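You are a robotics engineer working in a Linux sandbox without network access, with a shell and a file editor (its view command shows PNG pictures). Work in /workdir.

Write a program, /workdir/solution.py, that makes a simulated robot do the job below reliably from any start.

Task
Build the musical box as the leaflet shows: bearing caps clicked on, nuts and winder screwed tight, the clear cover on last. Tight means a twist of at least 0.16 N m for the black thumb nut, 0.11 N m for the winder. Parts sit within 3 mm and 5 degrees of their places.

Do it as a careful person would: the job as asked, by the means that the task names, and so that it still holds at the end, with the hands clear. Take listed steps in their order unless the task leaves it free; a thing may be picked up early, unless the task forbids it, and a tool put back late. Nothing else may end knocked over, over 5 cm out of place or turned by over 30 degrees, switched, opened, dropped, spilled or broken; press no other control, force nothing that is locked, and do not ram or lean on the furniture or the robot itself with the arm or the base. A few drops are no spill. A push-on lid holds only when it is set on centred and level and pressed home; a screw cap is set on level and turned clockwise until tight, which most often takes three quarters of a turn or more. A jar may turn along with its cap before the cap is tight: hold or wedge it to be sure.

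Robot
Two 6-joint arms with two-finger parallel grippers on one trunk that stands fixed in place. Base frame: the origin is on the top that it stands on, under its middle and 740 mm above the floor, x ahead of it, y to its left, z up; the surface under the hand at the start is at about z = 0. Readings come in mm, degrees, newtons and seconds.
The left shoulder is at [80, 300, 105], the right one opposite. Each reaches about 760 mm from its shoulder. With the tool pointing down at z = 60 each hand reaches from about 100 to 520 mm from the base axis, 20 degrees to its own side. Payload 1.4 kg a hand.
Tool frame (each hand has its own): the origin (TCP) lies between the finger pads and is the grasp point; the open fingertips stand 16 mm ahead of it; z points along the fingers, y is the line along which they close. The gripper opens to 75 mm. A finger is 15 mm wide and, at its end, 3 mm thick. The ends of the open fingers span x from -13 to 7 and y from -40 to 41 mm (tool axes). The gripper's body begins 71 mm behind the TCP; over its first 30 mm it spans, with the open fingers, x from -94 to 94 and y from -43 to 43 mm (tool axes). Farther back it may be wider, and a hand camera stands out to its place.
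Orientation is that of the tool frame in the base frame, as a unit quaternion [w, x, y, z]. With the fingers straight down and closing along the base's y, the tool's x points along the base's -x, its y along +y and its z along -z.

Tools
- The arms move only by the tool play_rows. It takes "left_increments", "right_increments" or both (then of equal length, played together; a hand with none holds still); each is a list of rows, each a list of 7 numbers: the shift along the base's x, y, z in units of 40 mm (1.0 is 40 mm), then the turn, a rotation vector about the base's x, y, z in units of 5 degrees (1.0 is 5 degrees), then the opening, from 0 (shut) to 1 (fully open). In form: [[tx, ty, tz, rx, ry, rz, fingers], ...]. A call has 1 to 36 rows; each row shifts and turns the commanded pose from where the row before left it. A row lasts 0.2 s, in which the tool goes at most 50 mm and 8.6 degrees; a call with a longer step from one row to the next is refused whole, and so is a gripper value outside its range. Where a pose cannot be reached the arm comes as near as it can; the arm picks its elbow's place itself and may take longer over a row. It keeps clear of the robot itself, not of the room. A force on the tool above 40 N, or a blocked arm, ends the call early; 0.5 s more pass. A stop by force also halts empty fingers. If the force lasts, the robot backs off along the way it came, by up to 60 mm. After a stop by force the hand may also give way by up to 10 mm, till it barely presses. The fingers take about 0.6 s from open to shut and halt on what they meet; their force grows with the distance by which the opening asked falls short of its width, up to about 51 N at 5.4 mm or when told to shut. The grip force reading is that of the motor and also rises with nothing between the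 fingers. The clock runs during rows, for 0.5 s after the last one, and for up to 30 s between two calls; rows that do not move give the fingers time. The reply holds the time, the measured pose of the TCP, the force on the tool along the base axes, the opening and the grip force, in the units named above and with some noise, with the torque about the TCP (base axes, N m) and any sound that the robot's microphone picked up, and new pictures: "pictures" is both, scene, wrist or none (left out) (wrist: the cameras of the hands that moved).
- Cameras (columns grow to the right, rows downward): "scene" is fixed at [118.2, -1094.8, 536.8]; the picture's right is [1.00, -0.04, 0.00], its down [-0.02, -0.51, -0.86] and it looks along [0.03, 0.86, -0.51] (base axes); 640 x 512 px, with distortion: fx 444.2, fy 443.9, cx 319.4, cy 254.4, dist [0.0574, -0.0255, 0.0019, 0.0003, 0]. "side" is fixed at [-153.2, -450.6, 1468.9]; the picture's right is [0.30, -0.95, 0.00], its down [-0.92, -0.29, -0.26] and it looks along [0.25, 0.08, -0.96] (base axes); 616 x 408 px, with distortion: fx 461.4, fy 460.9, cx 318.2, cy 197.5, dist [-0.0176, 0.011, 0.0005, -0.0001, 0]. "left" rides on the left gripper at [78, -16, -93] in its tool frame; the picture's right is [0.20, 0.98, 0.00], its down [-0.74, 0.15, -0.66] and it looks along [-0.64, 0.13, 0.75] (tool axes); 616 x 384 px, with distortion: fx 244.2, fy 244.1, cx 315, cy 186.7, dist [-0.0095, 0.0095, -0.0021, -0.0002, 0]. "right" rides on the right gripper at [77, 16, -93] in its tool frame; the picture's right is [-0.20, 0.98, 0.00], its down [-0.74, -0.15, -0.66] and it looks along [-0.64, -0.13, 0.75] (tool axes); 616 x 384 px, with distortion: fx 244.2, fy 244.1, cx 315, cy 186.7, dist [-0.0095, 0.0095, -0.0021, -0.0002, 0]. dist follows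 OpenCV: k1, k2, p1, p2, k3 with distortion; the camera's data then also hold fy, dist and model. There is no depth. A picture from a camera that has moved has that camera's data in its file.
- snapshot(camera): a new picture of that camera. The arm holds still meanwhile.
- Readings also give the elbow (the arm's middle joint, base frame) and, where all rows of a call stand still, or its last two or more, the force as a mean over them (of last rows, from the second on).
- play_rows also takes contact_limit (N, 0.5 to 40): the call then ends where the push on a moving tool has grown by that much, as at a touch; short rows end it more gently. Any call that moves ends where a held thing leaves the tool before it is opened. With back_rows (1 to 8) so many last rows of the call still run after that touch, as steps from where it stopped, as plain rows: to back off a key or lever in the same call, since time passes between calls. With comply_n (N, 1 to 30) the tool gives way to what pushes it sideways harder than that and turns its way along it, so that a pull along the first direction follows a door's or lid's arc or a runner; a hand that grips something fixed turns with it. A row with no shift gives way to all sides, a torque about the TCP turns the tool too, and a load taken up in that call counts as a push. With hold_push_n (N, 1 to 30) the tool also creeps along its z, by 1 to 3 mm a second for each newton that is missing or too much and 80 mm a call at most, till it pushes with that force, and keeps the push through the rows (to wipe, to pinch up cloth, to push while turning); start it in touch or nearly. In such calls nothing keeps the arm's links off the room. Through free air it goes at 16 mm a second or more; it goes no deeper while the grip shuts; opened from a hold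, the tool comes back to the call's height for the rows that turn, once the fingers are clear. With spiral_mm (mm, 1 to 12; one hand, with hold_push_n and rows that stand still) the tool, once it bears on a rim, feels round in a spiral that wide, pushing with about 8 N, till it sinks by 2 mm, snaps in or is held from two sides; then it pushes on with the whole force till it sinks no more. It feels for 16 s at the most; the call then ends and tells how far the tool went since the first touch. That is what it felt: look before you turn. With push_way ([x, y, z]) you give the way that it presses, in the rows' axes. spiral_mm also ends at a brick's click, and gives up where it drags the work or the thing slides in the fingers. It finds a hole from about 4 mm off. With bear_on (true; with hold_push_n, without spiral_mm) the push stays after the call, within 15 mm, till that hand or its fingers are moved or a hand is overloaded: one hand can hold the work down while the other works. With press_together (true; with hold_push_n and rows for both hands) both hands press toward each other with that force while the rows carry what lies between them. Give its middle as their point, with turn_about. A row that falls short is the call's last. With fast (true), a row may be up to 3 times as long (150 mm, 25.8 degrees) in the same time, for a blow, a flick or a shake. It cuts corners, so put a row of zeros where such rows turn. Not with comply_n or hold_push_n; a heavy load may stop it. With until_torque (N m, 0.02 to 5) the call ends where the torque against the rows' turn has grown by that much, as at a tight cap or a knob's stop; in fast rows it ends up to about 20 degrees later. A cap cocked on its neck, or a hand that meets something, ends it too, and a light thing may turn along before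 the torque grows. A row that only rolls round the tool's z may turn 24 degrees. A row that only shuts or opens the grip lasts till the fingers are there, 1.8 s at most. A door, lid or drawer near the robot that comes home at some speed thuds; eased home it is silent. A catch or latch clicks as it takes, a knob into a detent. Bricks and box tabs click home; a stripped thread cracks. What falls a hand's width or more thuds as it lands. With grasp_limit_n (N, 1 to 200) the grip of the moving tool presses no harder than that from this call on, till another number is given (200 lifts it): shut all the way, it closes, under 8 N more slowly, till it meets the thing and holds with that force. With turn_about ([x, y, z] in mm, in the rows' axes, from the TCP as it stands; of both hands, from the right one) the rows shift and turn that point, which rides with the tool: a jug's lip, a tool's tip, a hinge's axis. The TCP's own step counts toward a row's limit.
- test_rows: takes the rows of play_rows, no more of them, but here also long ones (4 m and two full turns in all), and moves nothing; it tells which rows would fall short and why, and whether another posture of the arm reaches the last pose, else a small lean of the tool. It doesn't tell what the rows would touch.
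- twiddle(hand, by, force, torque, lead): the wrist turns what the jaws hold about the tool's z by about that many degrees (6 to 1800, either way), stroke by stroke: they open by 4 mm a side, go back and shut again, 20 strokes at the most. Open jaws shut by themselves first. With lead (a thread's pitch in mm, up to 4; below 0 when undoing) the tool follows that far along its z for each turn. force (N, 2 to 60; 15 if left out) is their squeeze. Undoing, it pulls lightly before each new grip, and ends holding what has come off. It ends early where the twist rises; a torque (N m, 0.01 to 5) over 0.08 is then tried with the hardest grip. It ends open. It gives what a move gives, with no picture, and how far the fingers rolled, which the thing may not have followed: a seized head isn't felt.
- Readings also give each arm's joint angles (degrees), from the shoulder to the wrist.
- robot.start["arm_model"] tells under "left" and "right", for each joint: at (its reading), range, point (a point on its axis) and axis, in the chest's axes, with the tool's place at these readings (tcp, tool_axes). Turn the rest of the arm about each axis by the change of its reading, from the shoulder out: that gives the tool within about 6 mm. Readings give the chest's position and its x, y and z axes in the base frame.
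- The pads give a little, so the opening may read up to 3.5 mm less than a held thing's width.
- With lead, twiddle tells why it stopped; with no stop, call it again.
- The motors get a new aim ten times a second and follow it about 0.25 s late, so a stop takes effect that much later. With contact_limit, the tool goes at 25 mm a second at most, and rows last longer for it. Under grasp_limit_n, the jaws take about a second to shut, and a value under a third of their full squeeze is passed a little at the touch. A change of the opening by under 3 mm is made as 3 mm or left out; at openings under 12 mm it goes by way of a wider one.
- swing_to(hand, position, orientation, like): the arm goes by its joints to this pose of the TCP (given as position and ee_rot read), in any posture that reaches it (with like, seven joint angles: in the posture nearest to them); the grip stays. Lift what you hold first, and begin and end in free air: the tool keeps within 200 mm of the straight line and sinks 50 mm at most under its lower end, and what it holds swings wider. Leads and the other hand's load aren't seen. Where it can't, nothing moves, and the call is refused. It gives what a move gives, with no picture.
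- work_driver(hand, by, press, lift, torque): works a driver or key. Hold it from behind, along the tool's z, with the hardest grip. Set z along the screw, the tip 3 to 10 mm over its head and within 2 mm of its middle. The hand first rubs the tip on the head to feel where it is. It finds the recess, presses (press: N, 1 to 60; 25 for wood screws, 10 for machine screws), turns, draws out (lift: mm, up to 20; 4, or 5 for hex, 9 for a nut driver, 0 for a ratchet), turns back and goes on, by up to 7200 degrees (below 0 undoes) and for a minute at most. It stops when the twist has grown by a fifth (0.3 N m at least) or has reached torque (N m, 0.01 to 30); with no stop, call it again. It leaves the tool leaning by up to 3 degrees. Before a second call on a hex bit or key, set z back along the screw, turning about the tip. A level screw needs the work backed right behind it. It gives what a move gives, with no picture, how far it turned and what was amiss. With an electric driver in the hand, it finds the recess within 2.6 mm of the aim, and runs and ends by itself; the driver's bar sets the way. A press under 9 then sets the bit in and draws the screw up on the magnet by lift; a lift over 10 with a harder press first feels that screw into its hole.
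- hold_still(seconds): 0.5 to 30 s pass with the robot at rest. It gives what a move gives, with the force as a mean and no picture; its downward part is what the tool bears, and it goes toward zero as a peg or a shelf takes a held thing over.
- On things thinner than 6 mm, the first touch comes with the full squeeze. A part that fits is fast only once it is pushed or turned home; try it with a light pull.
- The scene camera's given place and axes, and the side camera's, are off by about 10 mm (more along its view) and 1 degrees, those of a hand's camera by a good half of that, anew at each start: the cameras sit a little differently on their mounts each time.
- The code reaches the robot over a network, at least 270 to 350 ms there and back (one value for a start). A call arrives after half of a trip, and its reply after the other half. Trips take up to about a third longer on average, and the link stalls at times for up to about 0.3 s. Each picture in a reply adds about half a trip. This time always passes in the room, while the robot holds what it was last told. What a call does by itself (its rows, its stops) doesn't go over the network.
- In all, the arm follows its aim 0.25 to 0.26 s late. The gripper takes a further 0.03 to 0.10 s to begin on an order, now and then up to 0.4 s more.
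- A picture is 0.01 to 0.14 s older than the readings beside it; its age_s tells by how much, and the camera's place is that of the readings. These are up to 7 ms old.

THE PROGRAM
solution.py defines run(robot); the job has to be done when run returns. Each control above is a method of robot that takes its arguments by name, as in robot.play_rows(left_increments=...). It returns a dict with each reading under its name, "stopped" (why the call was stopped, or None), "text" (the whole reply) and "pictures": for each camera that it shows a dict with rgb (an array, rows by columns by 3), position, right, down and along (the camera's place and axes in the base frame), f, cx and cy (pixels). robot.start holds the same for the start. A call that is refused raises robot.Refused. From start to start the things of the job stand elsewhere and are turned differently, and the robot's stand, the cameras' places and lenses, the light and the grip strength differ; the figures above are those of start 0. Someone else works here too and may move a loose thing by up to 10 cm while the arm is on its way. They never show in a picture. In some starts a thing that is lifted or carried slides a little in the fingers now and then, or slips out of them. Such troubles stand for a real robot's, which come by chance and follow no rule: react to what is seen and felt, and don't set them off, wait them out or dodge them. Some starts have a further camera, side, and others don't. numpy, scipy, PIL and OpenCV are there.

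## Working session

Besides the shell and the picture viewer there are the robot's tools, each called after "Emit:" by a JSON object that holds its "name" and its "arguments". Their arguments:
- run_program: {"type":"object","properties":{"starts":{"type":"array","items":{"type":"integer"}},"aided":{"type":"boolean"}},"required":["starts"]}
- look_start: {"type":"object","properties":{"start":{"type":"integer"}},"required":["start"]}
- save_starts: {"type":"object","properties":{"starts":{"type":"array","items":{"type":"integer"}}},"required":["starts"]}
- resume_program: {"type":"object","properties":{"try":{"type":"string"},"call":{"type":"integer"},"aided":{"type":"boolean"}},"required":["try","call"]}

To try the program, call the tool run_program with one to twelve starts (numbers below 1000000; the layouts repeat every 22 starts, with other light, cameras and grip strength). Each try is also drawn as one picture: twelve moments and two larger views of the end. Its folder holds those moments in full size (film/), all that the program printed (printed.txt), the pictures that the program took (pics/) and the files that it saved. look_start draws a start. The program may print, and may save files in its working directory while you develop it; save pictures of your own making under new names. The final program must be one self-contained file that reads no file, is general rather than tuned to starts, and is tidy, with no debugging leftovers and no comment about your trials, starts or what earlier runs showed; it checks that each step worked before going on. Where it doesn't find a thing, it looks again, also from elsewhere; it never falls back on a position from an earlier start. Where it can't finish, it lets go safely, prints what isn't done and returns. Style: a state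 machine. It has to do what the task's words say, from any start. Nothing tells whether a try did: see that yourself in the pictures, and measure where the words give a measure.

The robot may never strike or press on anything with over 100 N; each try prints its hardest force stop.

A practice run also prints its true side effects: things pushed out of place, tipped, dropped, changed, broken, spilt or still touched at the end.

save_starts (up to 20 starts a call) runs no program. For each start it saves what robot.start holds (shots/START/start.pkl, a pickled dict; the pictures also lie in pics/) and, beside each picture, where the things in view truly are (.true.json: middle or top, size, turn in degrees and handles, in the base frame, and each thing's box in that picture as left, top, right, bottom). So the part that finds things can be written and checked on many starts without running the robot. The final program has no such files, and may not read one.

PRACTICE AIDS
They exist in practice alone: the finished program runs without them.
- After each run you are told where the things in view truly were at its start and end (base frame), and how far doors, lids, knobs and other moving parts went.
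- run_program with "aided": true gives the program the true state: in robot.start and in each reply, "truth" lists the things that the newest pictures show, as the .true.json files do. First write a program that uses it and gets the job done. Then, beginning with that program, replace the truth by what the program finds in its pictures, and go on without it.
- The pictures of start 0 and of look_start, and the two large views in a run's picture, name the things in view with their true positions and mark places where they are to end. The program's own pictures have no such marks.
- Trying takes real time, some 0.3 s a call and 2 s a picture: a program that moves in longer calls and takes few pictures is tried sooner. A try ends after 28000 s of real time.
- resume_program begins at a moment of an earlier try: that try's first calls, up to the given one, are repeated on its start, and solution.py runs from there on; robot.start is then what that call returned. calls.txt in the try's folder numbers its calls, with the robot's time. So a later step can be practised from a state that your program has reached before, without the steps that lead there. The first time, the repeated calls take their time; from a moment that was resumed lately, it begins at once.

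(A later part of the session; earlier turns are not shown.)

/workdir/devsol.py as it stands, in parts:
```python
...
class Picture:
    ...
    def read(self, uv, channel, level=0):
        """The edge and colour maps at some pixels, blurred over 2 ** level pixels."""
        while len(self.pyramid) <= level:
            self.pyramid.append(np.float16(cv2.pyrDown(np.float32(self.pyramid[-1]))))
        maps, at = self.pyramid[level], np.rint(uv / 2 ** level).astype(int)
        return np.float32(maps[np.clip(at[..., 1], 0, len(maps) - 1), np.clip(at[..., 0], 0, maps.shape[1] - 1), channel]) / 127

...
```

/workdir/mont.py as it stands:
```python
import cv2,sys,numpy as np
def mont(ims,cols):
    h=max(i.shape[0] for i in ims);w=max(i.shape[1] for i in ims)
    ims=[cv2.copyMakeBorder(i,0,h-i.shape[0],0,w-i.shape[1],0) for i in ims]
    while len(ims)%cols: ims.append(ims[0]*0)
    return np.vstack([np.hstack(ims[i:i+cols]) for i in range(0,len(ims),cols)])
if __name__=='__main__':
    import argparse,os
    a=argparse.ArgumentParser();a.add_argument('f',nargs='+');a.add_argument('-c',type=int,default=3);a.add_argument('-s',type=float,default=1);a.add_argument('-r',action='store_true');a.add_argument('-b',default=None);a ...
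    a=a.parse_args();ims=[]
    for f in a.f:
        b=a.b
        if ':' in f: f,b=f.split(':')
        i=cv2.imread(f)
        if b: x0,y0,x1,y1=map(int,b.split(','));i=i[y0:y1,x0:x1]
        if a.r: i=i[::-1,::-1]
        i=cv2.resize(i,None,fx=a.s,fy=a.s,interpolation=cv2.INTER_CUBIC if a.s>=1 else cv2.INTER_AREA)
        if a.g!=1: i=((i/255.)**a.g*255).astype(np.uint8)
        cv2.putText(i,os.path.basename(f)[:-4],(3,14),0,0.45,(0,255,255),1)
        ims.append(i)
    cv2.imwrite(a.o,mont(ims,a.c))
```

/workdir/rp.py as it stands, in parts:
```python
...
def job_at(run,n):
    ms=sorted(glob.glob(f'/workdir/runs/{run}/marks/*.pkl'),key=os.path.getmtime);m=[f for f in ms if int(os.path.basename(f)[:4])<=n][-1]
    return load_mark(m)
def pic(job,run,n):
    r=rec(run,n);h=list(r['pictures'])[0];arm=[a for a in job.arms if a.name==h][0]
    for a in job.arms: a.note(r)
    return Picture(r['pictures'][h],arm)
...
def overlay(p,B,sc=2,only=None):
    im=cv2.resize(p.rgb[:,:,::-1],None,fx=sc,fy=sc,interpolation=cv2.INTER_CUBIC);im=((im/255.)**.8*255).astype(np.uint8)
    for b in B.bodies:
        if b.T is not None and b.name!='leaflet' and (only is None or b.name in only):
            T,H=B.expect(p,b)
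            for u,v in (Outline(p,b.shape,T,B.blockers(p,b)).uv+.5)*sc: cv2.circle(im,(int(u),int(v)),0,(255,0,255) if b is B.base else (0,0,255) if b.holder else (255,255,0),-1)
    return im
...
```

```bash
cd /workdir && ps aux | grep -v grep | grep mock2; cat m2.log | cut -c1-200 | tail; cat src/h_find.py
```

```text
# ---------------------------------------------------------------- finding things

SIGHT = 430.0


class Stencil:
    """Points inside a thing as it lies, by their colours, and points just beside it: a quick test of many places."""

    def __init__(self, shape, colours, rest, yaws, step):
        self.rest, self.yaws, self.step, self.radius = rest, yaws, step, shape.radius
        self.thin, count = "wire" in colours, 48 if shape.radius > 100 else 22
        random, corners = np.random.default_rng(0), apply(rest, shape.corners)
        self.top = corners[:, 2].max()
        heights = np.linspace(0, self.top, 12)[:, None]
        inside = {colour: [] for colour in colours}
        for k, solid in enumerate(shape.solids):
            if shape.colours[k] in inside:
                points = random.uniform(solid.min(0), np.minimum(solid.max(0), (999, 999, 100)), (4000, 3))
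                points = points[shape.distances(points)[:, k] < 0][:math.ceil(6 * np.prod(np.sort(np.ptp(solid, axis=0))[1:]) / step ** 2)]
                above = shape.distances((points[:, None] + heights[1:] * rest[2, :3]).reshape(-1, 3))[:, :len(shape.solids)] < 0
                inside[shape.colours[k]].extend(points[~np.delete(above, k, 1).reshape(len(points), -1).any(1)])
        self.inside = {channel_of(colour): apply(rest, random.permutation(points)[:count]) for colour, points in inside.items()}
        self.middle = np.vstack(list(self.inside.values()))[:, 2].mean()
        points = random.uniform(corners.min(0) - 3 * step, corners.max(0) + 3 * step, (900, 3)) * (1, 1, 0)
        gaps = shape.distance(apply(inv(rest), points[:, None] + heights * Z).reshape(-1, 3)).reshape(900, 12).min(1) / step - self.thin
        self.beside = points[(gaps > 0.7) & (gaps < 2)][:count]

    def best(self, picture, camera, clear, region):
        """The likeliest poses in a picture, with their scores.

        clear marks the pixels that show nothing known; region tells which places come into question."""
        view, eye = inv(camera), camera[:3, 3]
        along = np.arange(-SIGHT, SIGHT, self.step)
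        places = np.stack(np.meshgrid(along + eye[0], along + eye[1], [0.0]), -1).reshape(-1, 3)
        places = places[(np.linalg.norm(places - eye, axis=1) < SIGHT + self.radius / 2) & region(places)]
        middles = apply(view, places + self.middle * Z)
        places, uv = (v[middles[:, 2] > 30] for v in (places, picture.pixels(middles)))
        level, wide = (int(np.clip(math.log2(size / 2), 0, 6)) for size in (self.step * (1 + 2 * self.thin), self.radius))
        tint = np.max([picture.read(uv, channel, wide) for channel in self.inside], 0)
        places = places[picture.inside(uv, -self.radius) & (tint > 0.03 - 0.02 * self.thin)]

        def share(points, channels, unseen, gain=1):
            uv = picture.pixels(apply(view, points))
            at = np.clip(np.rint(uv).astype(int), 0, (picture.width - 1, picture.height - 1))
            shown = picture.inside(uv, 0) & clear[at[..., 1], at[..., 0]]
            value = np.minimum(1, gain * np.max([picture.read(uv, channel, level) for channel in channels], 0))
            return np.where(shown, value, 0.3 * unseen).sum(1) / np.where(shown, 1, 0.3).sum(1)

        score, yaws, gain = np.zeros(len(places)), np.zeros(len(places)), 4 if self.thin else 1
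        for yaw in self.yaws:
            R = about(2, yaw)
            own = np.prod([share(places[:, None] + points @ R.T, [channel], 0, gain) for channel, points in self.inside.items()], 0)
            own **= 1 / len(self.inside)
            index = np.nonzero(own > np.maximum(score, 0.1))[0]
            beside = places[index, None] + self.beside @ R.T
            beside[..., 2] = self.top * ((places[index] - eye) @ R @ self.beside.T > 0)
            own = own[index] * (1 - share(beside, self.inside, 0.5, gain)) * (0.4 + 0.6 * share(beside, [channel_of("table")], 0.5))
            better = own > score[index]
            score[index[better]], yaws[index[better]] = own[better], yaw
        found = []
        while len(found) < 4 and score.max(initial=0) > 0.05:
            i = np.argmax(score)
            found.append((float(score[i]), flat(*places[i], yaws[i]) @ self.rest))
            score[np.linalg.norm(places - places[i], axis=1) < min(self.radius, 60)] = 0
        return found


class Looks:
    """How to find one kind of thing.

    alike are turns at which it looks much the same from afar, heights tells how unsure its height is, least is the merit it needs."""

    def __init__(self, shape, colours, rests, yaws, step, alike=(), heights=0.0, least=0.25):
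        self.shape, self.step, self.alike, self.least = shape, step, (0, *alike), least
        self.spread = variance(60, 60, *((heights, 1.5, 1.5) if heights else (0.3, 0.3, 0.3)), 7)
        self.stencils = [Stencil(shape, colours, rest, yaws, step) for rest in rests]


UPRIGHT = [np.eye(4)]
LOOKS = {"base": Looks(BASE, ["walnut", "brass"], UPRIGHT, range(0, 180, 10), 12, [180]),
         "leaflet": Looks(LEAFLET, ["steel"], UPRIGHT, range(-60, 61, 10), 16, least=0.15),
         "cover": Looks(COVER, ["wire"], UPRIGHT, range(0, 180, 6), 8, least=0.17),
         "comb": Looks(COMB, ["steel"], [shift(z=10)], range(0, 180, 15), 8, [180], 7),
         "bar": Looks(BAR, ["copper"], [shift(z=10)], range(0, 180, 10), 6, [], 7),
         "cylinder": Looks(CYLINDER, ["brass"], [shift(z=17.5)], range(0, 180, 10), 7, [180], 2.5),
         "barrel": Looks(BARREL, ["blue"], UPRIGHT, [0], 4),
         "comb rest": Looks(COMB_REST, ["pine"], UPRIGHT, range(0, 90, 10), 7, [90], least=0.17),
         "cylinder rest": Looks(CYLINDER_REST, ["pine"], UPRIGHT, range(0, 180, 10), 7, least=0.2),
         "brake": Looks(BRAKE, ["red", "brass"], UPRIGHT, range(0, 180, 15), 3, least=0.2),
         "wheel": Looks(WHEEL, ["white"], UPRIGHT, [0], 3),
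         "nut": Looks(NUT, ["black"], UPRIGHT, [0], 3),
         "winder": Looks(WINDER, ["steel"], [WINDER_LYING], range(0, 360, 24), 3, [120, 240]),
         "cap": Looks(CAP, ["steel"], [CAP_LYING], range(0, 360, 20), 2.5)}


def lying_at(camera, seen, shape, like):
    """The pose that lies as the pose like does, in the line of sight and the turn of a shape seen by a camera."""
    T, eye = camera @ seen, camera[:3, 3]
    R = about(2, spin_of(T[:3, :3] @ like[:3, :3].T)[2]) @ like[:3, :3]
    anchor = shape.centre * (shape.radius < 100)
    ray = apply(T, anchor) - eye
    return pose(R, eye + ray * (apply(like, anchor)[2] - eye[2]) / ray[2] - R @ anchor)


def coincide(shape, T, other, place):
    """Whether two placed shapes claim the same spot."""
    distance = np.linalg.norm(apply(T, shape.centre) - apply(place, other.centre))
    return distance < (shape.radius if shape is other else 10) or separation(shape, T, other, place) < -5


class Finder:
    """Looks for things in pictures and enters them in the belief."""

    def __init__(self, belief):
        self.belief = belief

    def rate(self, body, picture, T):
        """Settles a guess on a picture. Returns its merit and the pose."""
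        looks, best = LOOKS[body.name], (0.0, T)
        for pinned in (0.6 * looks.step, 0.3 * looks.step):
            self.belief.put(body, T, looks.spread)
            fit = self.belief.measure(picture, body, pinned)
            T, merit = lying_at(self.belief.camera(picture), fit.T, body.shape, T), fit.merit(on_table=True)
            best = (merit, T) if merit > best[0] else best
            if not 0.04 < merit < 0.4:
                break
        body.T = None
        return best

    def enter(self, body, T, first, pictures, merit):
        """Enters a body that was found in one picture, unless something else is there, and measures it in the others."""
        belief = self.belief
        if merit < LOOKS[body.name].least or any(other.holder is None and coincide(body.shape, T, other.shape, belief.where(other))
                                                 for other in belief.placed()):
            return
        belief.put(body, T, LOOKS[body.name].spread)
        for picture in sorted(pictures, key=lambda picture: np.abs(picture.joints - first.joints).max()):
            if body.name != "leaflet" and np.linalg.norm(belief.camera(picture)[:3, 3] - body.T[:3, 3]) < SIGHT + body.shape.radius:
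                fit = belief.measure(picture, body, 1.0 if picture is first else None)
                if fit.merit(on_table=True) > 0.6 * merit:
                    belief.learn(fit)

    def try_at(self, body, T, pictures):
        """Looks for a body at one pose."""
        views = sorted(((inv(self.belief.camera(picture)) @ T, picture) for picture in pictures), key=lambda view: np.linalg.norm(view[0][:3, 3]))
        rated = [(*self.rate(body, picture, T), picture) for seen, picture in views[:4] if Outline(picture, body.shape, seen, ()).share > 0.4]
        if rated:
            merit, T, picture = max(rated, key=lambda entry: entry[0])
            self.enter(body, T, picture, pictures, merit)

    def find(self, bodies, pictures, region):
        """Looks for those of the bodies whose places aren't known. The best fit takes a place first."""
        missing, rated = [body for body in bodies if body.T is None], []
        clear = [self.belief.unexplained(picture) for picture in pictures] if missing else []
        for body in {body.name: body for body in missing}.values():
            looks, count = LOOKS[body.name], sum(other.name == body.name for other in missing)
            guesses = [(score, picture, T) for picture, mask in zip(pictures, clear) for stencil in looks.stencils
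                       for score, T in stencil.best(picture, self.belief.camera(picture), mask, region)]
            good, sure, tries = [], [], 6 + 4 * count
            for _, picture, guess in sorted(guesses, key=lambda guess: -guess[0]):
                middle = apply(guess, body.shape.centre)
                if tries and len(sure) < count and all(np.linalg.norm(middle - place) > body.shape.radius for place in sure):
                    turned = [shift(*middle) @ turn(2, angle) @ shift(*-middle) @ guess for angle in looks.alike]
                    fits, tries = [(*self.rate(body, picture, T), body.name, picture) for T in turned], tries - 1
                    rated += fits
                    if max(fit[0] for fit in fits) > looks.least + 0.15:
                        (sure if any(np.linalg.norm(middle - place) < body.shape.radius for place in good) else good).append(middle)
        for merit, T, name, picture in sorted(rated, key=lambda entry: -entry[0]):
            body = next((body for body in missing if body.name == name and body.T is None), None)
            if body is not None:
                self.enter(body, T, picture, pictures, merit)


class Table:
    """Where the table top has been seen bare."""

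    CELL, CORNER, CELLS = 8.0, np.array([-100.0, -760.0]), (90, 150)

    def __init__(self, belief):
        self.belief, self.bare = belief, np.zeros(self.CELLS, np.uint8)
        self.points = np.c_[np.indices(self.CELLS).reshape(2, -1).T * self.CELL + self.CORNER, np.zeros(self.bare.size)]

    def note(self, picture):
        points = apply(inv(self.belief.camera(picture)), self.points)
        uv = picture.pixels(points)
        shown = np.nonzero((points[:, 2] > 30) & (np.linalg.norm(points, axis=1) < SIGHT) & picture.inside(uv))[0]
        self.bare.flat[shown[picture.read(uv[shown], channel_of("table")) > 0.6]] = 1

    def at(self, grid, points):
        index = np.clip(np.rint((points[..., :2] - self.CORNER) / self.CELL).astype(int), 0, np.subtract(self.CELLS, 1))
        return grid[index[..., 0], index[..., 1]]

    def holds(self, points):
        """Which of the points lie over the table."""
        broad, top = cv2.morphologyEx(self.bare, cv2.MORPH_OPEN, np.ones((5, 5), np.uint8)), np.zeros_like(self.bare)
        if broad.any():
            cv2.fillConvexPoly(top, cv2.convexHull(cv2.findNonZero(broad)), 1)
        return self.at(cv2.dilate(top, np.ones((3, 3), np.uint8)), points) > 0

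    def room(self, obstacles):
        """For each cell, how far it is from all but bare table."""
        free = cv2.morphologyEx(self.bare, cv2.MORPH_CLOSE, np.ones((2, 2), np.uint8), borderValue=0)
        for shape, T in obstacles:
            free.flat[np.min([shape.distance(apply(inv(T), self.points + z * Z)) for z in (2, 8, 16)], 0) < self.CELL / 2] = 0
        return cv2.distanceTransform(np.pad(free, 1), cv2.DIST_L2, 5)[1:-1, 1:-1] * self.CELL


# ---------------------------------------------------------------- seeking a part that may lie anyhow

TELLTALES = {"cylinder": "black", "cap": "steel", "comb": "steel", "bar": "copper", "nut": "black", "barrel": "blue",
             "winder": "steel", "brake": "red", "wheel": "white", "cover": "white"}
VIEW_ERROR = variance(0.5, 0.5, 0.5, 0.3, 0.3, 0.3)


def voxels(low, high, step):
    return np.stack(np.meshgrid(*(np.arange(a, b, step) for a, b in zip(low, high)), indexing="ij"), -1)


class Clues:
    """Where a picture shows a lost part's colours, and where nothing known accounts for them."""

    def __init__(self, room, picture, body):
        self.picture, self.view, self.others = picture, inv(room.belief.camera(picture)), room.belief.blockers(picture, body)
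        rays = picture.rays(np.moveaxis(np.mgrid[:picture.height:2, :picture.width:2][::-1], 0, -1))
        depth, solid = np.full(len(rays), np.inf, np.float32), np.zeros(len(rays), int)
        for k, (shape, T) in enumerate(self.others + [(shape, self.view @ T) for shape, T in room.fixtures], 1):
            covered = np.flatnonzero(picture.silhouette(shape, T, whole=True)[::2, ::2])
            for at in np.array_split(covered, 1 + len(covered) // 2000):
                depths = depths_along(rays[at], shape, T, glass=True)
                solid[at] = np.where(depths.min(1) < depth[at], 100 * k + depths.argmin(1), solid[at])
                depth[at] = np.minimum(depths.min(1), depth[at])
        self.depth, self.shown, self.news = self.spread_out(depth, cv2.erode), {}, {}
        for colour in set(body.shape.colours) - {""}:
            shown, usual = np.float32(picture.colour[..., COLOURS.index(colour)] / 127), np.zeros_like(depth)
            for k in np.unique(solid[solid > 0]):
                usual[solid == k] = np.percentile(shown[::2, ::2].flat[solid == k], 85)
            self.shown[colour], self.news[colour] = shown, np.maximum(0, shown - self.spread_out(usual, cv2.dilate))

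    def spread_out(self, coarse, how):
        coarse = how(coarse.reshape(self.picture.rgb[::2, ::2].shape[:2]), np.ones((3, 3), np.uint8))
        return cv2.resize(coarse, self.picture.rgb.shape[1::-1], interpolation=cv2.INTER_NEAREST)

    def of(self, T):
        return self.picture, self.view @ T, self.others

    def project(self, points):
        """Which of some points show, their pixels, and the pixels to a mm there."""
        seen = apply(self.view, points)
        uv = self.picture.pixels(seen)
        index = np.nonzero((seen[:, 2] > 40) & (seen[:, 2] < SIGHT) & self.picture.inside(uv, 2))[0]
        at = np.rint(uv[index]).astype(int)
        bare = seen[index, 2] < self.depth[at[:, 1], at[:, 0]] + 2
        return index[bare], at[bare], self.picture.K[0, 0] / seen[index[bare], 2]


def box_sums(image, at, half):
    """The sums and areas of an image's squares round some pixels."""
    (x0, y0), (x1, y1) = (np.clip(np.rint(at + 0.5 + side * (half[:, None] + 0.5)).astype(int), 0, image.shape[::-1]).T for side in (-1, 1))
    sums = cv2.integral(image)
    return np.array([sums[y1, x1] - sums[y0, x1] - sums[y1, x0] + sums[y0, x0], (x1 - x0) * (y1 - y0)])


class Seeker:
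    """Finds one part from the clues of several pictures, on whatever it has come to lie and whichever way up."""

    def __init__(self, room, body):
        self.room, self.body, self.shape, self.kind = room, body, body.shape, KINDS[body.name]
        self.random, self.colour = np.random.default_rng(0), TELLTALES[body.name]
        points = self.shape.points
        self.outline = self.random.permutation(points[self.shape.colours[self.shape.owner] != ""])[:90]
        self.telltale = points[self.shape.colours[self.shape.owner] == self.colour]
        extents = np.sort(np.ptp(self.telltale, axis=0))
        self.inner, self.outer = max(3.0, 0.25 * extents[1]), 0.65 * np.linalg.norm(extents)
        self.height = max(apply(lie, self.telltale)[:, 2].mean() for lie in self.kind.lies)

    def places(self, low, high, step):
        """Points over the table between two corners, but for those over the fixtures."""
        feet = voxels((*low, 5), (*high, 6), step).reshape(-1, 3)
        feet = feet[self.room.table.holds(feet)]
        for shape, T in self.room.fixtures:
            feet = feet[shape.distance(apply(inv(T), feet)) > 0]
        return (feet[:, None] + np.arange(-2, 120, step)[:, None] * Z).reshape(-1, 3)

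    def spot(self, clues, points, passed=()):
        """The one of some points at which the pictures agree best on a new patch of the telltale colour; or None.

        It is not near any of the passed ones."""
        total, count, least = np.zeros(len(points)), np.zeros(len(points)), np.ones(len(points))
        for clue in clues:
            index, at, scale = clue.project(points)
            middle, near, far = (box_sums(clue.news[self.colour], at, size * scale) for size in (self.inner, self.outer, 1.5 * self.outer))
            total[index] += middle[0] / middle[1] - (far[0] - near[0]) / (far[1] - near[1] + 1)
            least[index] = np.minimum(least[index], np.divide(*box_sums(clue.shown[self.colour], at, self.inner * scale)))
            count[index] += 1
        score = total / (count + 1) * np.minimum(1, least / 0.35)
        for place in passed:
            score[np.linalg.norm(points - place, axis=1) < self.outer + 10] = 0
        best = np.nonzero(score > max(0.06, 0.2 * score.max(initial=0)))[0]
        height = self.room.distance(points[best], self.body)
        score = score[best] * (height > 0) * np.exp(-np.maximum(0, height - self.height) / 8)
        return points[best[np.argmax(score)]] if score.max(initial=0) > 0.06 else None

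    def occupancy(self, clues, points, step):
        """How much each point looks filled by the part in all pictures that show it, -1 to 1."""
        total, count, least = np.zeros(len(points)), np.zeros(len(points)), np.ones(len(points))
        for clue in clues:
            index, at, scale = clue.project(points)
            size = 1 + 2 * math.ceil(0.4 * step * np.median(np.r_[scale, 1]))
            image = np.max(list(clue.news.values()), 0) + np.max(list(clue.shown.values()), 0) - 1
            value = cv2.blur(cv2.dilate(image, np.ones((size, size), np.uint8)), (size, size))[at[:, 1], at[:, 0]]
            total[index], count[index], least[index] = total[index] + value, count[index] + 1, np.minimum(least[index], value)
        field = (total + least * count) / (2 * count + 0.5)
        free = field > -0.3
        field[free] = np.minimum(field[free], 1 + 2 * self.room.distance(points[free], self.body) / step)
        return np.maximum(field, -1)

    def guesses(self, clues, point):
        """Poses in which the part fills what the pictures leave for it at a point: some for each way to lie, flat or tilted."""
        radius, random, found = self.shape.radius, self.random, []
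        step, corner = max(1.2, radius / 16), point - 2 * radius
        grid = voxels(corner, point + 2 * radius, step)
        field = self.occupancy(clues, grid.reshape(-1, 3), step).reshape(grid.shape[:3])
        outline, telltale = self.outline - self.shape.centre, self.telltale - self.shape.centre

        def rate(R, middle):
            index = np.rint((outline @ np.swapaxes(R, 1, 2) + (middle - corner)[:, None]) / step).astype(int)
            return field[tuple(np.clip(index, 0, np.subtract(field.shape, 1)).T)].mean(0) - 0.1 * (middle[:, 2] - point[2]) / radius

        for lie, tilt in itertools.product(self.kind.lies, (0, 1)):
            R = spin(random.normal(0, 25 * tilt, (4000, 3))) @ spin(random.uniform(0, 360, (4000, 1)) * Z) @ lie[:3, :3]
            inward = telltale.mean(0) + random.random((4000, 1)) * (random.choice(telltale, 4000) - telltale.mean(0))
            middle = point - np.einsum("kij,kj->ki", R, inward) + random.normal(0, 2, (4000, 3))
            best = np.argsort(-rate(R, middle))[:200]
            R, middle = R[best], middle[best]
            scores = rate(R, middle)
            for size in np.geomspace(2.5, 0.4, 50) * step:
                turned = spin(random.normal(0, 60 * size / radius, (200, 3)) * (tilt, tilt, 1)) @ R
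                moved = middle + random.normal(0, 0.7 * size, (200, 3))
                new = rate(turned, moved)
                R[new > scores], middle[new > scores], scores = turned[new > scores], moved[new > scores], np.maximum(scores, new)
            poses = [(scores[i], pose(R[i], middle[i] - R[i] @ self.shape.centre)) for i in np.argsort(-scores)]
            for _ in range(4):
                found += poses[:1]
                poses = [(score, T) for score, T in poses if self.unlike(T, found[-1][1]) > 0.3 * radius]
        found.sort(key=lambda entry: -entry[0])
        return [T for score, T in found if score > found[0][0] - 0.35]

    def unlike(self, a, b):
        """How many mm the part's points are apart in two poses, in its nearest twin turn."""
        points, twins = np.c_[self.outline[:20], np.ones(20)].T, self.kind.twins
        return np.linalg.norm((a @ twins - b) @ points, axis=1).mean(1).min()

    def lying_flat(self, T):
        """The pose near T in which the part lies flat on what is under it, or None."""
        ups = np.array([(T @ twin)[:3, :3] @ lie[2, :3] for twin in self.kind.twins for lie in self.kind.lies])
        up, middle = ups[np.argmax(ups[:, 2])], apply(T, self.shape.centre)
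        level = shift(*middle) @ pose(spin(np.degrees(np.cross(up, Z)))) @ shift(*-middle) @ T
        points = apply(level, self.shape.probes)
        level = raised(level, (self.room.ground(points + 3 * Z, self.body) - points[:, 2]).max())
        return level if up[2] > 0.97 and self.unlike(T, level) < 2.5 else None

    def rate(self, clues, guess):
        """Settles a guess on the pictures. Returns its merit, the pose, and whether that is a flat one."""
        size = max(1.5, self.shape.radius / 16)
        spread = variance(*[size] * 3, *[75 * size / self.shape.radius] * 3)
        move, fits = settle(self.shape, spread, VIEW_ERROR, *[clue.of(guess) for clue in clues])
        T, merits = guess @ twist(move), sorted(fit.merit() for fit in fits if fit.share > 0.15)
        level, merit = self.lying_flat(T), sum(merits) / (len(merits) + 0.3)
        if level is not None:
            return merit, level, True
        points = apply(T, self.shape.probes)
        gaps = self.room.distance(points, self.body)
        leans = (gaps[gaps < points[:, 2] - 0.01] < 3).any()
        return merit * (0.9 if leans else 0.7) * (0.6 + 0.4 * math.exp(-(gaps.min() / 3) ** 2)), T, False

    def enter(self, clues, point):
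        """Enters the part in the belief if it lies at a point. Tells if it does."""
        merit, T, level = max((self.rate(clues, guess) for guess in self.guesses(clues, point)), key=lambda entry: entry[0])
        if merit > 0.55 * LOOKS[self.body.name].least:
            self.room.belief.put(self.body, T, variance(1, 1, 0.3, 0.3, 0.3, 3) if level else variance(1, 1, 1, 3, 3, 3))
        return self.body.T is not None
```

```bash
cd /workdir && cat > t1.py <<'E'
exec(open('rp.py').read())
run='021_start22'
ims=[]
for n in (28,31,33,36):
    job=job_at(run,29);p=pic(job,run,n);ims.append(overlay(p,job.belief,1))
cv2.imwrite('v/a.png',np.vstack([np.hstack(ims[:2]),np.hstack(ims[2:])]))
E
python t1.py
```

```text
(no output)
```

View /workdir/v/a.png

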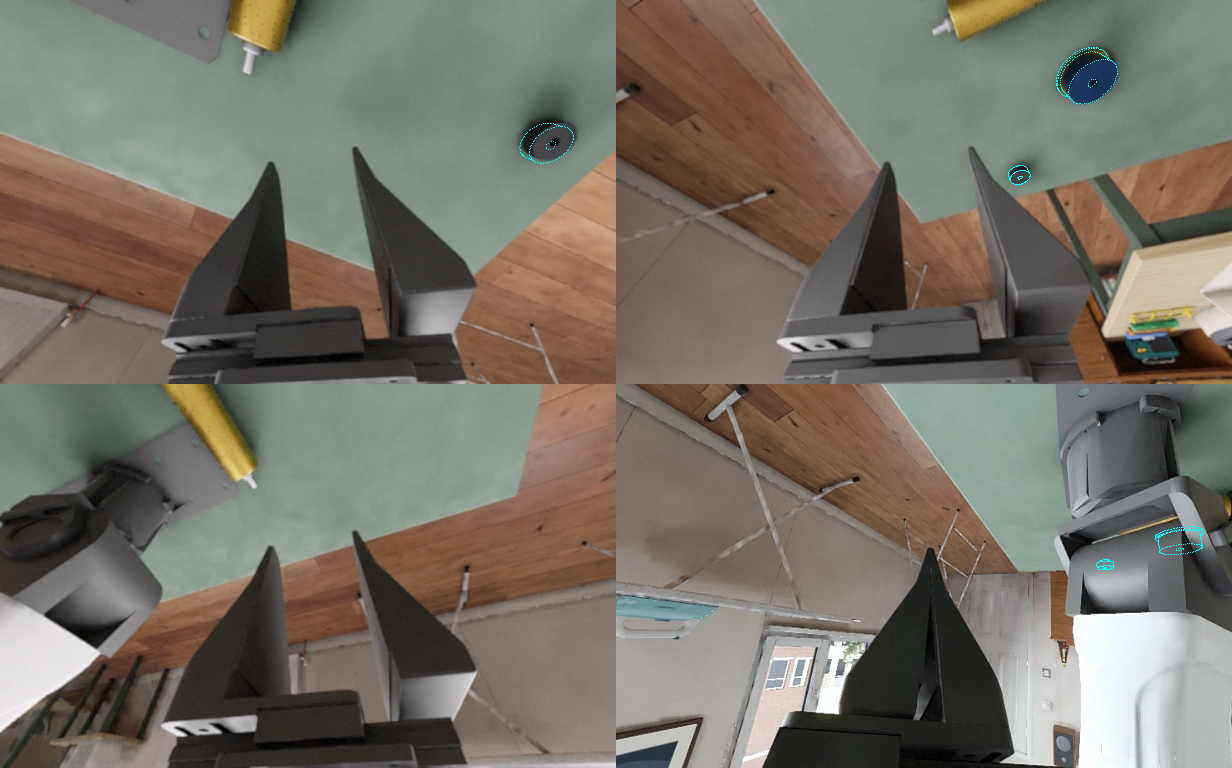

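```bash
cd /workdir && pkill -f mock2.py; sed -n '/== NEXT_STEP comb/,$p' runs/021_start34/log.txt | cut -c1-260 | head -120
```

```text
== NEXT_STEP comb  [call 121, setbacks 0, cpu 101, rss 273]
== LOCATE comb  [call 121, setbacks 0, cpu 101, rss 273]
== PLAN comb  [call 121, setbacks 0, cpu 101, rss 273]
   leg GRASP right 0 [140.   0.   0.] part at [409.   -88.12  13.48] cpu 0.6
== GRASP comb  [call 123, setbacks 0, cpu 101, rss 277]
#124 t334 l n18 [-119.2  399.9   62.2   -1.6    1.3  141.9]  -> p [175.5, 463.8, 168.8] F [0.9, 0.9, -0.3] M [0.0, -0.02, 0.01] gap 33.1 0.0  
#125 t339 r n21 [ 241.7  379.9 -105.9   -3.7    1.5  155.5] pictu=wrist -> p [412.8, -81.0, 62.5] F [1.2, 1.5, 0.4] M [0.01, -0.02, -0.01] gap 68.0 0.0  
    meas comb sup 0.72 share 1.00 surp 1.2 [0.99 0.97 0.86] [ 0.27 -1.52  0.4  -0.43  0.05  0.13]
    meas comb rest sup 0.80 share 0.30 surp 1.8 [0.75 0.97 0.83] [ 2.82 -2.13  0.13  0.25  0.02 -0.56]
    meas bar sup 0.82 share 0.67 surp 0.9 [0.99 1.   0.85] [ 0.58 -1.3  -0.57  0.34 -0.37 -0.16]
#126 t341 r n3 [  3.1  -1.7 -16.6  -0.5  -0.1   0.4] pictu=wrist -> p [416.0, -82.9, 47.1] F [-0.4, 0.0, 0.0] M [0.0, 0.03, -0.05] gap 68.0 0.0  
    meas comb sup 0.68 share 1.00 surp 1.8 [0.98 0.92 0.72] [ 0.19 -0.34 -0.24 -0.15 -0.01 -0.03]
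#127 t343 r n4 [  0.4   0.2 -13.9  -0.2  -0.   -0.1] conta=5.0 -> p [416.7, -82.7, 33.8] F [0.1, -0.2, 0.5] M [-0.05, 0.01, 0.0] gap 68.0 0.0  
#128 t345 r n1 [0. 0. 0. 0. 0. 0.]  -> p [416.4, -82.6, 33.4] F [1.2, 0.1, 2.6] M [0.0, 0.0, 0.0] gap 53.6 59.8  
#129 t346 r n3 [ 0.1 -0.2 30.  -0.   0.  -0. ] pictu=wrist -> p [416.7, -82.6, 60.5] F [0.0, 0.7, -2.1] M [0.01, 0.0, -0.02] gap 53.6 59.9  
    meas comb sup 0.72 share 0.94 surp 1.1 [0.92 0.94 0.93] [-0.28  0.63  0.55  0.02  0.54 -0.08]
    wide comb sup 0.72 share 0.94 surp 0.6 [] [-0.22  0.73  0.38  0.15  0.61 -0.03]
== PLAN comb  [call 129, setbacks 0, cpu 103, rss 277]
   leg SET_DOWN right * [140.   0.   0.] part at [409.2  -88.32  40.58] cpu 0.6
== SET_DOWN comb  [call 131, setbacks 0, cpu 103, rss 277]
#136 t354 r n12 [-275.    90.2  -16.2    0.5    1.3   26.7] pictu=wrist -> p [141.8, 5.8, 45.9] F [0.6, -0.5, -1.3] M [0.04, 0.0, -0.04] gap 53.6 60.0  
    meas comb sup 0.77 share 0.94 surp 0.9 [0.99 0.95 0.93] [-0.03  0.14  0.24 -0.01 -0.26  0.08]
    wide comb sup 0.77 share 0.94 surp 0.4 [] [-0.02  0.13  0.26 -0.   -0.49  0.08]
#137 t356 r n3 [ -0.4   2.1 -17.8  -0.5   0.5  -0.2]  -> p [141.1, 9.3, 28.6] F [-0.8, 0.5, -1.0] M [-0.01, 0.02, -0.01] gap 53.6 59.9  
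#138 t358 r n8 [  0.1  -1.3 -12.5   0.2  -0.2  -0.1] conta=4.0 -> p [141.3, 8.4, 21.6] F [-0.2, -1.2, -0.8] M [0.0, 0.02, -0.02] gap 53.6 59.8 STOP row 6 (right hand): the force on the tool changed by as much as was asked; the  
#139 t359 r n2 [0. 0. 0. 0. 0. 0.]  -> p [142.1, 7.7, 21.5] F [-0.3, 0.9, 0.2] M [-0.02, -0.01, 0.01] gap 64.2 0.0  
#140 t361 r n3 [ 0.4 -0.4 30.  -0.  -0.  -0. ] pictu=wrist -> p [143.0, 7.2, 49.6] F [0.5, 0.1, -1.5] M [-0.01, 0.01, 0.0] gap 64.2 0.1  
    meas comb sup 0.78 share 1.00 surp 1.2 [0.99 0.98 0.95] [ 0.18 -0.34 -0.09 -0.32 -0.32 -0.11]
== PLAN comb  [call 140, setbacks 0, cpu 105, rss 277]
#141 test 21 left hand would fall short: row 14, 15, 16, 17, 18, 19, 20, 21 (row 14: the arm would meet the other arm; short by 29.0 mm and 8.0 degrees; no clear posture reaches the last pose from here; it does wi
   leg GRASP left 5 last part at [140.13   0.27  -0.  ] cpu 0.0
== GRASP comb  [call 141, setbacks 0, cpu 105, rss 277]
#142 t368 r n24 [  31.7 -471.   120.4    9.5    4.8 -181.8]  -> p [174.9, -463.3, 172.8] F [1.0, -0.5, 0.0] M [0.02, -0.02, 0.03] gap 64.2 0.1  
#145 t375 l n18 [ -30.2 -476.6 -115.    10.1  -12.4 -103.2] pictu=wrist -> p [143.0, -13.0, 56.7] F [0.0, -0.1, 1.0] M [0.02, 0.02, 0.04] gap 68.0 0.1  
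    meas comb sup 0.71 share 1.00 surp 3.3 [0.98 0.94 0.93] [-0.26 -2.45 -0.83  1.33 -0.31  0.15]
    meas base sup 0.63 share 0.36 surp 3.0 [] [ 1.7  -0.27  0.6  -0.25 -0.17  0.05]
    meas cylinder rest sup 0.63 share 0.82 surp 1.1 [0.99 1.   0.93] [-1.08 -0.12  0.37 -0.21  0.21 -0.23]
    meas barrel sup 0.75 share 0.87 surp 1.1 [0.78 1.   0.97] [-0.44 -0.43 -0.36 -0.28 -0.2   0.56]
#146 t377 l n3 [  3.1  -2.3 -21.4   1.5   0.2   0.2] pictu=wrist -> p [147.1, -14.1, 34.3] F [-1.0, 0.4, 0.3] M [0.02, 0.03, 0.0] gap 68.0 0.0  
    meas comb sup 0.71 share 1.00 surp 2.2 [0.96 0.91 0.89] [ 0.32 -0.57 -0.19  0.28 -0.    0.11]
#147 t378 l n2 [-0.6 -1.3 -0.1  0.  -0.  -0.1] conta=15.0 -> p [147.0, -16.0, 33.2] F [-0.3, 0.6, -0.2] M [-0.01, 0.01, -0.01] gap 68.0 0.0  
#148 t380 l n6 [ -0.6   0.3 -17.   -0.2   0.4   0.1] conta=5.0 pictu=wrist -> p [146.8, -16.3, 23.0] F [0.4, 0.5, -0.8] M [-0.03, -0.01, 0.02] gap 68.0 0.0 STOP row 5 (left hand): the force on the tool changed by as much as was asked; the c 
    feel [110.87 -22.53  -0.3 ] 0
    meas comb sup 0.71 share 1.00 surp 4.6 [0.94 0.9  0.82] [-1.11  0.26 -0.22  0.04 -0.01 -0.08]
#149 t382 l n2 [-1.2  0.2 -0.  -0.1  0.1  0.1] conta=5.0 -> p [147.7, -17.2, 23.4] F [0.3, -0.1, 0.2] M [0.0, 0.0, -0.01] gap 68.0 0.1  
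#150 t383 l n1 [0. 0. 0. 0. 0. 0.]  -> p [147.6, -17.2, 23.5] F [0.3, 0.2, 0.6] M [0.02, 0.03, 0.03] gap 53.2 59.7  
#151 t385 l n4 [ 0.3  0.8 30.2 -0.  -0.   0. ] pictu=wrist -> p [145.6, -14.0, 50.0] F [-0.1, -0.3, -2.2] M [-0.05, -0.02, -0.01] gap 53.2 59.3  
    meas comb sup 0.69 share 0.82 surp 0.8 [0.93 0.82 0.81] [ 0.06 -0.45 -0.39  0.35 -0.41 -0.32]
    wide comb sup 0.69 share 0.83 surp 0.3 [] [ 0.08 -0.59 -0.56  0.31 -0.51 -0.31]
== PLAN comb  [call 151, setbacks 0, cpu 109, rss 277]
   leg INSERT left * last part at [138.71   1.37  25.96] cpu 0.0
== INSERT comb  [call 151, setbacks 0, cpu 109, rss 277]
#152 t388 l n9 [105.6 139.6  59.9   0.8  -0.2 -39.8] pictu=wrist -> p [253.3, 127.7, 115.3] F [0.1, -0.7, -1.7] M [-0.01, -0.02, 0.02] gap 53.2 59.9  
      off [ 2.11  1.63 41.02] tilt 0.2
    meas comb sup 0.69 share 0.82 surp 0.4 [0.88 0.98 0.93] [-0.03 -0.14 -0.02 -0.08 -0.    0.04]
    wide comb sup 0.73 share 0.82 surp 0.9 [] [ 0.25  1.76  0.39 -1.98 -0.18 -0.38]
    meas base sup 0.64 share 0.31 surp 1.6 [] [-0.19  0.23 -0.44 -0.23  0.1   0.07]
#153 t391 l n3 [-2.1 -1.2 -6.6  0.   0.2 -0.2] conta=15.0 -> p [250.1, 124.7, 107.6] F [0.8, 0.8, -1.2] M [0.0, 0.01, 0.05] gap 53.2 59.7  
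      off [-1.06 -1.69 33.62] tilt 0.1
#154 t392 l n2 [ 1.1  1.8  1.1 -0.1 -0.   0. ] conta=15.0 -> p [250.6, 125.5, 107.7] F [-0.2, 0.4, -1.4] M [0.01, 0.0, -0.03] gap 53.2 60.2  
      off [-0.56 -0.88 33.73] tilt 0.2
#155 t393 l n3 [ 0.7  0.8 -8.  -0.1  0.1 -0.1] conta=8.0 pictu=wrist -> p [250.7, 125.8, 100.3] F [-0.4, -0.2, -0.8] M [-0.02, -0.02, 0.01] gap 53.2 59.7  
      off [-0.53 -0.47 26.33] tilt 0.1
    meas comb sup 0.69 share 0.82 surp 0.3 [0.86 0.97 0.95] [-0.04  0.02 -0.03  0.07  0.03 -0.02]
    wide comb sup 0.71 share 0.82 surp 0.8 [] [ 0.15  2.15  0.67 -1.64 -0.09 -0.35]
    meas base sup 0.65 share 0.31 surp 2.4 [] [ 0.1  -0.61  0.24 -0.06  0.02 -0.21]
#156 t395 l n2 [ 0.7  0.2 -2.3 -0.2 -0.  -0.1] conta=15.0 -> p [251.8, 126.0, 97.1] F [-0.5, 1.4, -2.7] M [-0.03, 0.01, -0.01] gap 53.2 60.0  
      off [ 0.41 -0.   22.8 ] tilt 0.1
#157 t397 l n5 [-0.4 -0.2 -7.1  0.1  0.   0.2] conta=6.0 -> p [252.6, 125.9, 94.6] F [0.3, -0.5, -1.3] M [0.0, 0.0, -0.02] gap 53.2 60.0 STOP row 4 (left hand): the force on the tool changed by as much as was asked; the c 
      off [ 1.21 -0.09 20.29] tilt 0.2
#158 t408 l n2 [0. 0. 0. 0. 0. 0.] hold_=6.0 spira=4 push_=[0, 0, -1] -> p [250.4, 122.5, 81.6] F [1.5, -0.5, 0.4] M [-0.06, 0.02, 0.01] gap 53.2 59.2 STOP row 2 (left hand): it sank and bears again, or is held from two sides; the comm the left tool went since
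      off [-0.86 -2.84  7.34] tilt 0.4
#159 t409 l n2 [0. 0. 0. 0. 0. 0.]  -> p [248.2, 122.8, 81.8] F [-0.5, -0.6, 0.1] M [0.01, 0.04, 0.03] gap 60.4 0.0  
#160 t410 l n4 [-0.1  0.7 30.1  0.  -0.   0. ] pictu=wrist -> p [249.0, 122.7, 110.4] F [-0.6, -0.3, -0.3] M [-0.01, 0.03, 0.0] gap 60.4 0.1  
== VERIFY comb  [call 160, setbacks 0, cpu 111, rss 277]
    meas base sup 0.62 share 0.46 surp 1.6 [] [ 0.4   0.19  0.25  0.    0.06 -0.15]
    insp [ 0.02 -0.35  6.8   2.53  5.76  0.12] [(0.57, np.float64(0.84), 0.87)]
#161 t415 l n14 [21.6  9.2 41.5  1.7  4.3 99.2] pictu=wrist -> p [272.8, 132.0, 152.4] F [-0.3, 0.3, 0.1] M [0.03, 0.01, -0.01] gap 60.4 0.0  
    meas base sup 0.64 share 0.55 surp 1.5 [] [ 0.5  -0.46  0.2  -0.06 -0.13  0.25]
    insp [-0.79 -0.77  5.13 -0.03 14.65  0.14] [(0.7, np.float64(0.84), 0.89), (0.81, np.float64(0.82), 0.82)]
#162 t418 l n8 [-49.9  11.5   1.5  -5.7 -31.  -37.2] pictu=wrist -> p [221.9, 143.1, 154.0] F [0.8, 0.1, 1.0] M [-0.02, 0.02, -0.01] gap 60.4 0.0  
    meas base sup 0.62 share 0.56 surp 2.0 [] [ 0.8  -1.45  0.98 -0.05 -0.17 -0.08]
    insp [-0.16 -0.57  7.    1.39  8.85  0.41] [(0.56, np.float64(0.84), 0.86), (0.75, np.float64(0.83), 0.78), (0.57, np.float64(0.81), 0.35)]
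#163 t423 l n16 [  15.3  -25.4   -0.6   41.9    9.  -105.4] pictu=wrist -> p [238.2, 117.5, 154.1] F [-0.1, 0.4, -0.4] M [0.01, 0.0, -0.01] gap 60.4 0.0  
    meas base sup 0.68 share 0.31 surp 2.1 [] [ 0.07 -0.4   0.19  0.22  0.1  -0.27]
    insp [-0.93 -0.83  5.14  0.19 15.25  0.13] [(0.7, np.float64(0.84), 0.91), (0.81, np.float64(0.82), 0.82), (0.78, np.float64(0.8), 0.39), (0.66, np.float64(0.9), 0.98)]
    JUDGE PRESS [-0.93 -0.83  5.14] misfit [ 1.24  5.14 15.25]
== PRESS comb  [call 163, setbacks 0, cpu 114, rss 277]
#164 t429 l n17 [  3.    9.6 -38.3   6.9  12.4 119.9] pictu=wrist -> p [239.7, 128.9, 115.0] F [-0.9, 0.8, 0.5] M [-0.03, 0.01, 0.0] gap 14.4 0.1  
    meas base sup 0.63 share 0.60 surp 1.8 [] [-1.    0.27 -0.05 -0.17  0.06  0.14]
#165 t430 l n3 [  0.5  -2.  -21.5  -0.1   0.2   0.8]  -> p [241.1, 125.3, 95.8] F [0.1, 0.7, 0.5] M [-0.01, -0.03, 0.06] gap 14.4 0.0  
#166 t432 l n2 [-0.9  1.6 -3.2  0.1  0.2  0. ] conta=15.0 -> p [240.2, 127.0, 92.0] F [0.8, -0.2, 0.8] M [0.03, 0.03, 0.0] gap 14.4 0.1  
#167 t434 l n6 [ 0.1 -0.3 -9.5  0.  -0.3 -0.4] conta=5.0 -> p [238.7, 126.6, 85.1] F [0.4, 0.2, 1.3] M [0.05, 0.0, 0.01] gap 14.4 0.5 STOP row 6 (left hand): the force on the tool changed by as much as was asked; the c 
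#168 t435 l n16 [  0.   -0.4 -29.1   0.    0.    0. ] conta=10.0 -> p [238.5, 126.5, 85.3] F [0.2, 0.1, 1.0] M [-0.02, 0.0, 0.0] gap 14.4 0.1 STOP row 3 (left hand): the force on the tool changed by as much as was asked; the c 
#169 t437 l n4 [-0.1  0.5 30.1  0.  -0.   0. ] pictu=wrist -> p [239.4, 126.1, 113.1] F [-0.1, -0.2, 0.1] M [-0.01, -0.04, -0.01] gap 14.4 0.0  
== VERIFY comb  [call 169, setbacks 0, cpu 114, rss 277]
    meas base sup 0.65 share 0.61 surp 3.0 [] [-1.33 -0.72  0.41 -0.05  0.07 -0.17]
    insp [-0.19 -0.22  0.24  0.26  0.68  0.15] [(0.77, np.float64(0.77), 0.72)]
#170 t441 l n14 [ 11.9   3.2  45.8 -17.8 -15.7 -99. ] pictu=wrist -> p [251.5, 129.4, 159.8] F [0.7, -0.1, 0.1] M [-0.01, -0.02, 0.02] gap 14.4 0.0  
    meas base sup 0.67 share 0.28 surp 2.1 [] [ 0.02 -1.14  0.39 -0.02  0.07 -0.23]
    insp [-0.39 -0.02  0.53  0.13  0.45  0.  ] [(0.75, np.float64(0.76), 0.72), (0.69, np.float64(0.9), 0.97)]
#171 t445 l n11 [-20.2  23.   -0.6 -25.5  -3.6  67.9] pictu=wrist -> p [230.0, 153.6, 159.8] F [-0.1, -0.7, -0.2] M [0.01, 0.02, -0.01] gap 14.4 0.1  
    meas base sup 0.65 share 0.50 surp 1.3 [] [ 0.34  0.24 -0.35 -0.07  0.05  0.17]
    insp [-0.31 -0.03  0.46 -0.03  0.24 -0.09] [(0.75, np.float64(0.76), 0.72), (0.69, np.float64(0.9), 0.97), (0.8, np.float64(0.83), 0.56)]
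#172 t450 l n13 [ 24.1 -26.6  -0.2   7.2  28.1  87.6] pictu=wrist -> p [255.3, 126.7, 159.3] F [-0.7, 0.7, -1.8] M [0.01, 0.02, -0.01] gap 14.4 0.2  
    meas base sup 0.65 share 0.49 surp 0.7 [] [ 0.48 -0.03  0.03 -0.05 -0.05 -0.04]
    insp [-0.27 -0.03  0.37 -0.1  -0.01 -0.11] [(0.75, np.float64(0.76), 0.72), (0.7, np.float64(0.9), 0.96), (0.8, np.float64(0.83), 0.56), (0.74, np.float64(0.82), 0.75)]
    JUDGE PRESS [-1.09 -0.86  5.57] misfit [ 1.39  5.57 15.24]
== PRESS comb  [call 172, setbacks 0, cpu 117, rss 277]
#173 t453 l n9 [-14.8   0.1 -43.1  -7.8  18.6 -59.8] pictu=wrist -> p [240.4, 127.1, 117.2] F [-0.4, 0.5, 0.5] M [0.02, -0.02, 0.0] gap 14.4 0.0  
    meas base sup 0.63 share 0.62 surp 1.8 [] [-0.63  0.49 -0.01 -0.13  0.11  0.22]
#174 t455 l n3 [ -0.3  -0.1 -23.1  -0.2   0.4  -0.1]  -> p [240.2, 126.4, 94.6] F [-0.9, 0.1, 0.8] M [-0.01, 0.02, -0.01] gap 14.4 0.1  
#175 t457 l n7 [ -0.1   0.4 -11.5   0.2  -0.    0. ] conta=5.0 -> p [238.4, 127.9, 84.9] F [0.5, -0.7, 0.9] M [0.01, 0.03, -0.01] gap 14.4 0.0 STOP row 7 (left hand): the force on the tool changed by as much as was asked; the c 
#176 t459 l n16 [ -0.   -0.4 -29.1   0.    0.    0. ] conta=10.0 -> p [238.2, 127.9, 85.2] F [-0.2, -0.1, 2.4] M [0.01, 0.01, 0.0] gap 14.4 0.0 STOP row 4 (left hand): the force on the tool changed by as much as was asked; the c 
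#177 t461 l n4 [-0.   0.4 30.1  0.  -0.   0. ] pictu=wrist -> p [239.7, 130.0, 115.7] F [-0.1, -1.2, -0.7] M [-0.04, -0.02, 0.02] gap 14.4 0.0  
== VERIFY comb  [call 177, setbacks 0, cpu 118, rss 277]
    meas base sup 0.66 share 0.61 surp 2.3 [] [-1.    0.72  0.51  0.07  0.08 -0.03]
    insp [ 0.08 -0.01 -0.23  0.51  0.86  0.24] [(0.74, np.float64(0.77), 0.74)]
#178 t465 l n14 [ 12.4  -1.3  44.  -17.3 -16.2 -98.8] pictu=wrist -> p [250.1, 126.7, 158.2] F [1.0, -0.6, 1.1] M [0.01, 0.01, 0.0] gap 14.4 0.1  
    meas base sup 0.66 share 0.27 surp 1.5 [] [-0.09 -0.41  0.19  0.09  0.09 -0.19]
```

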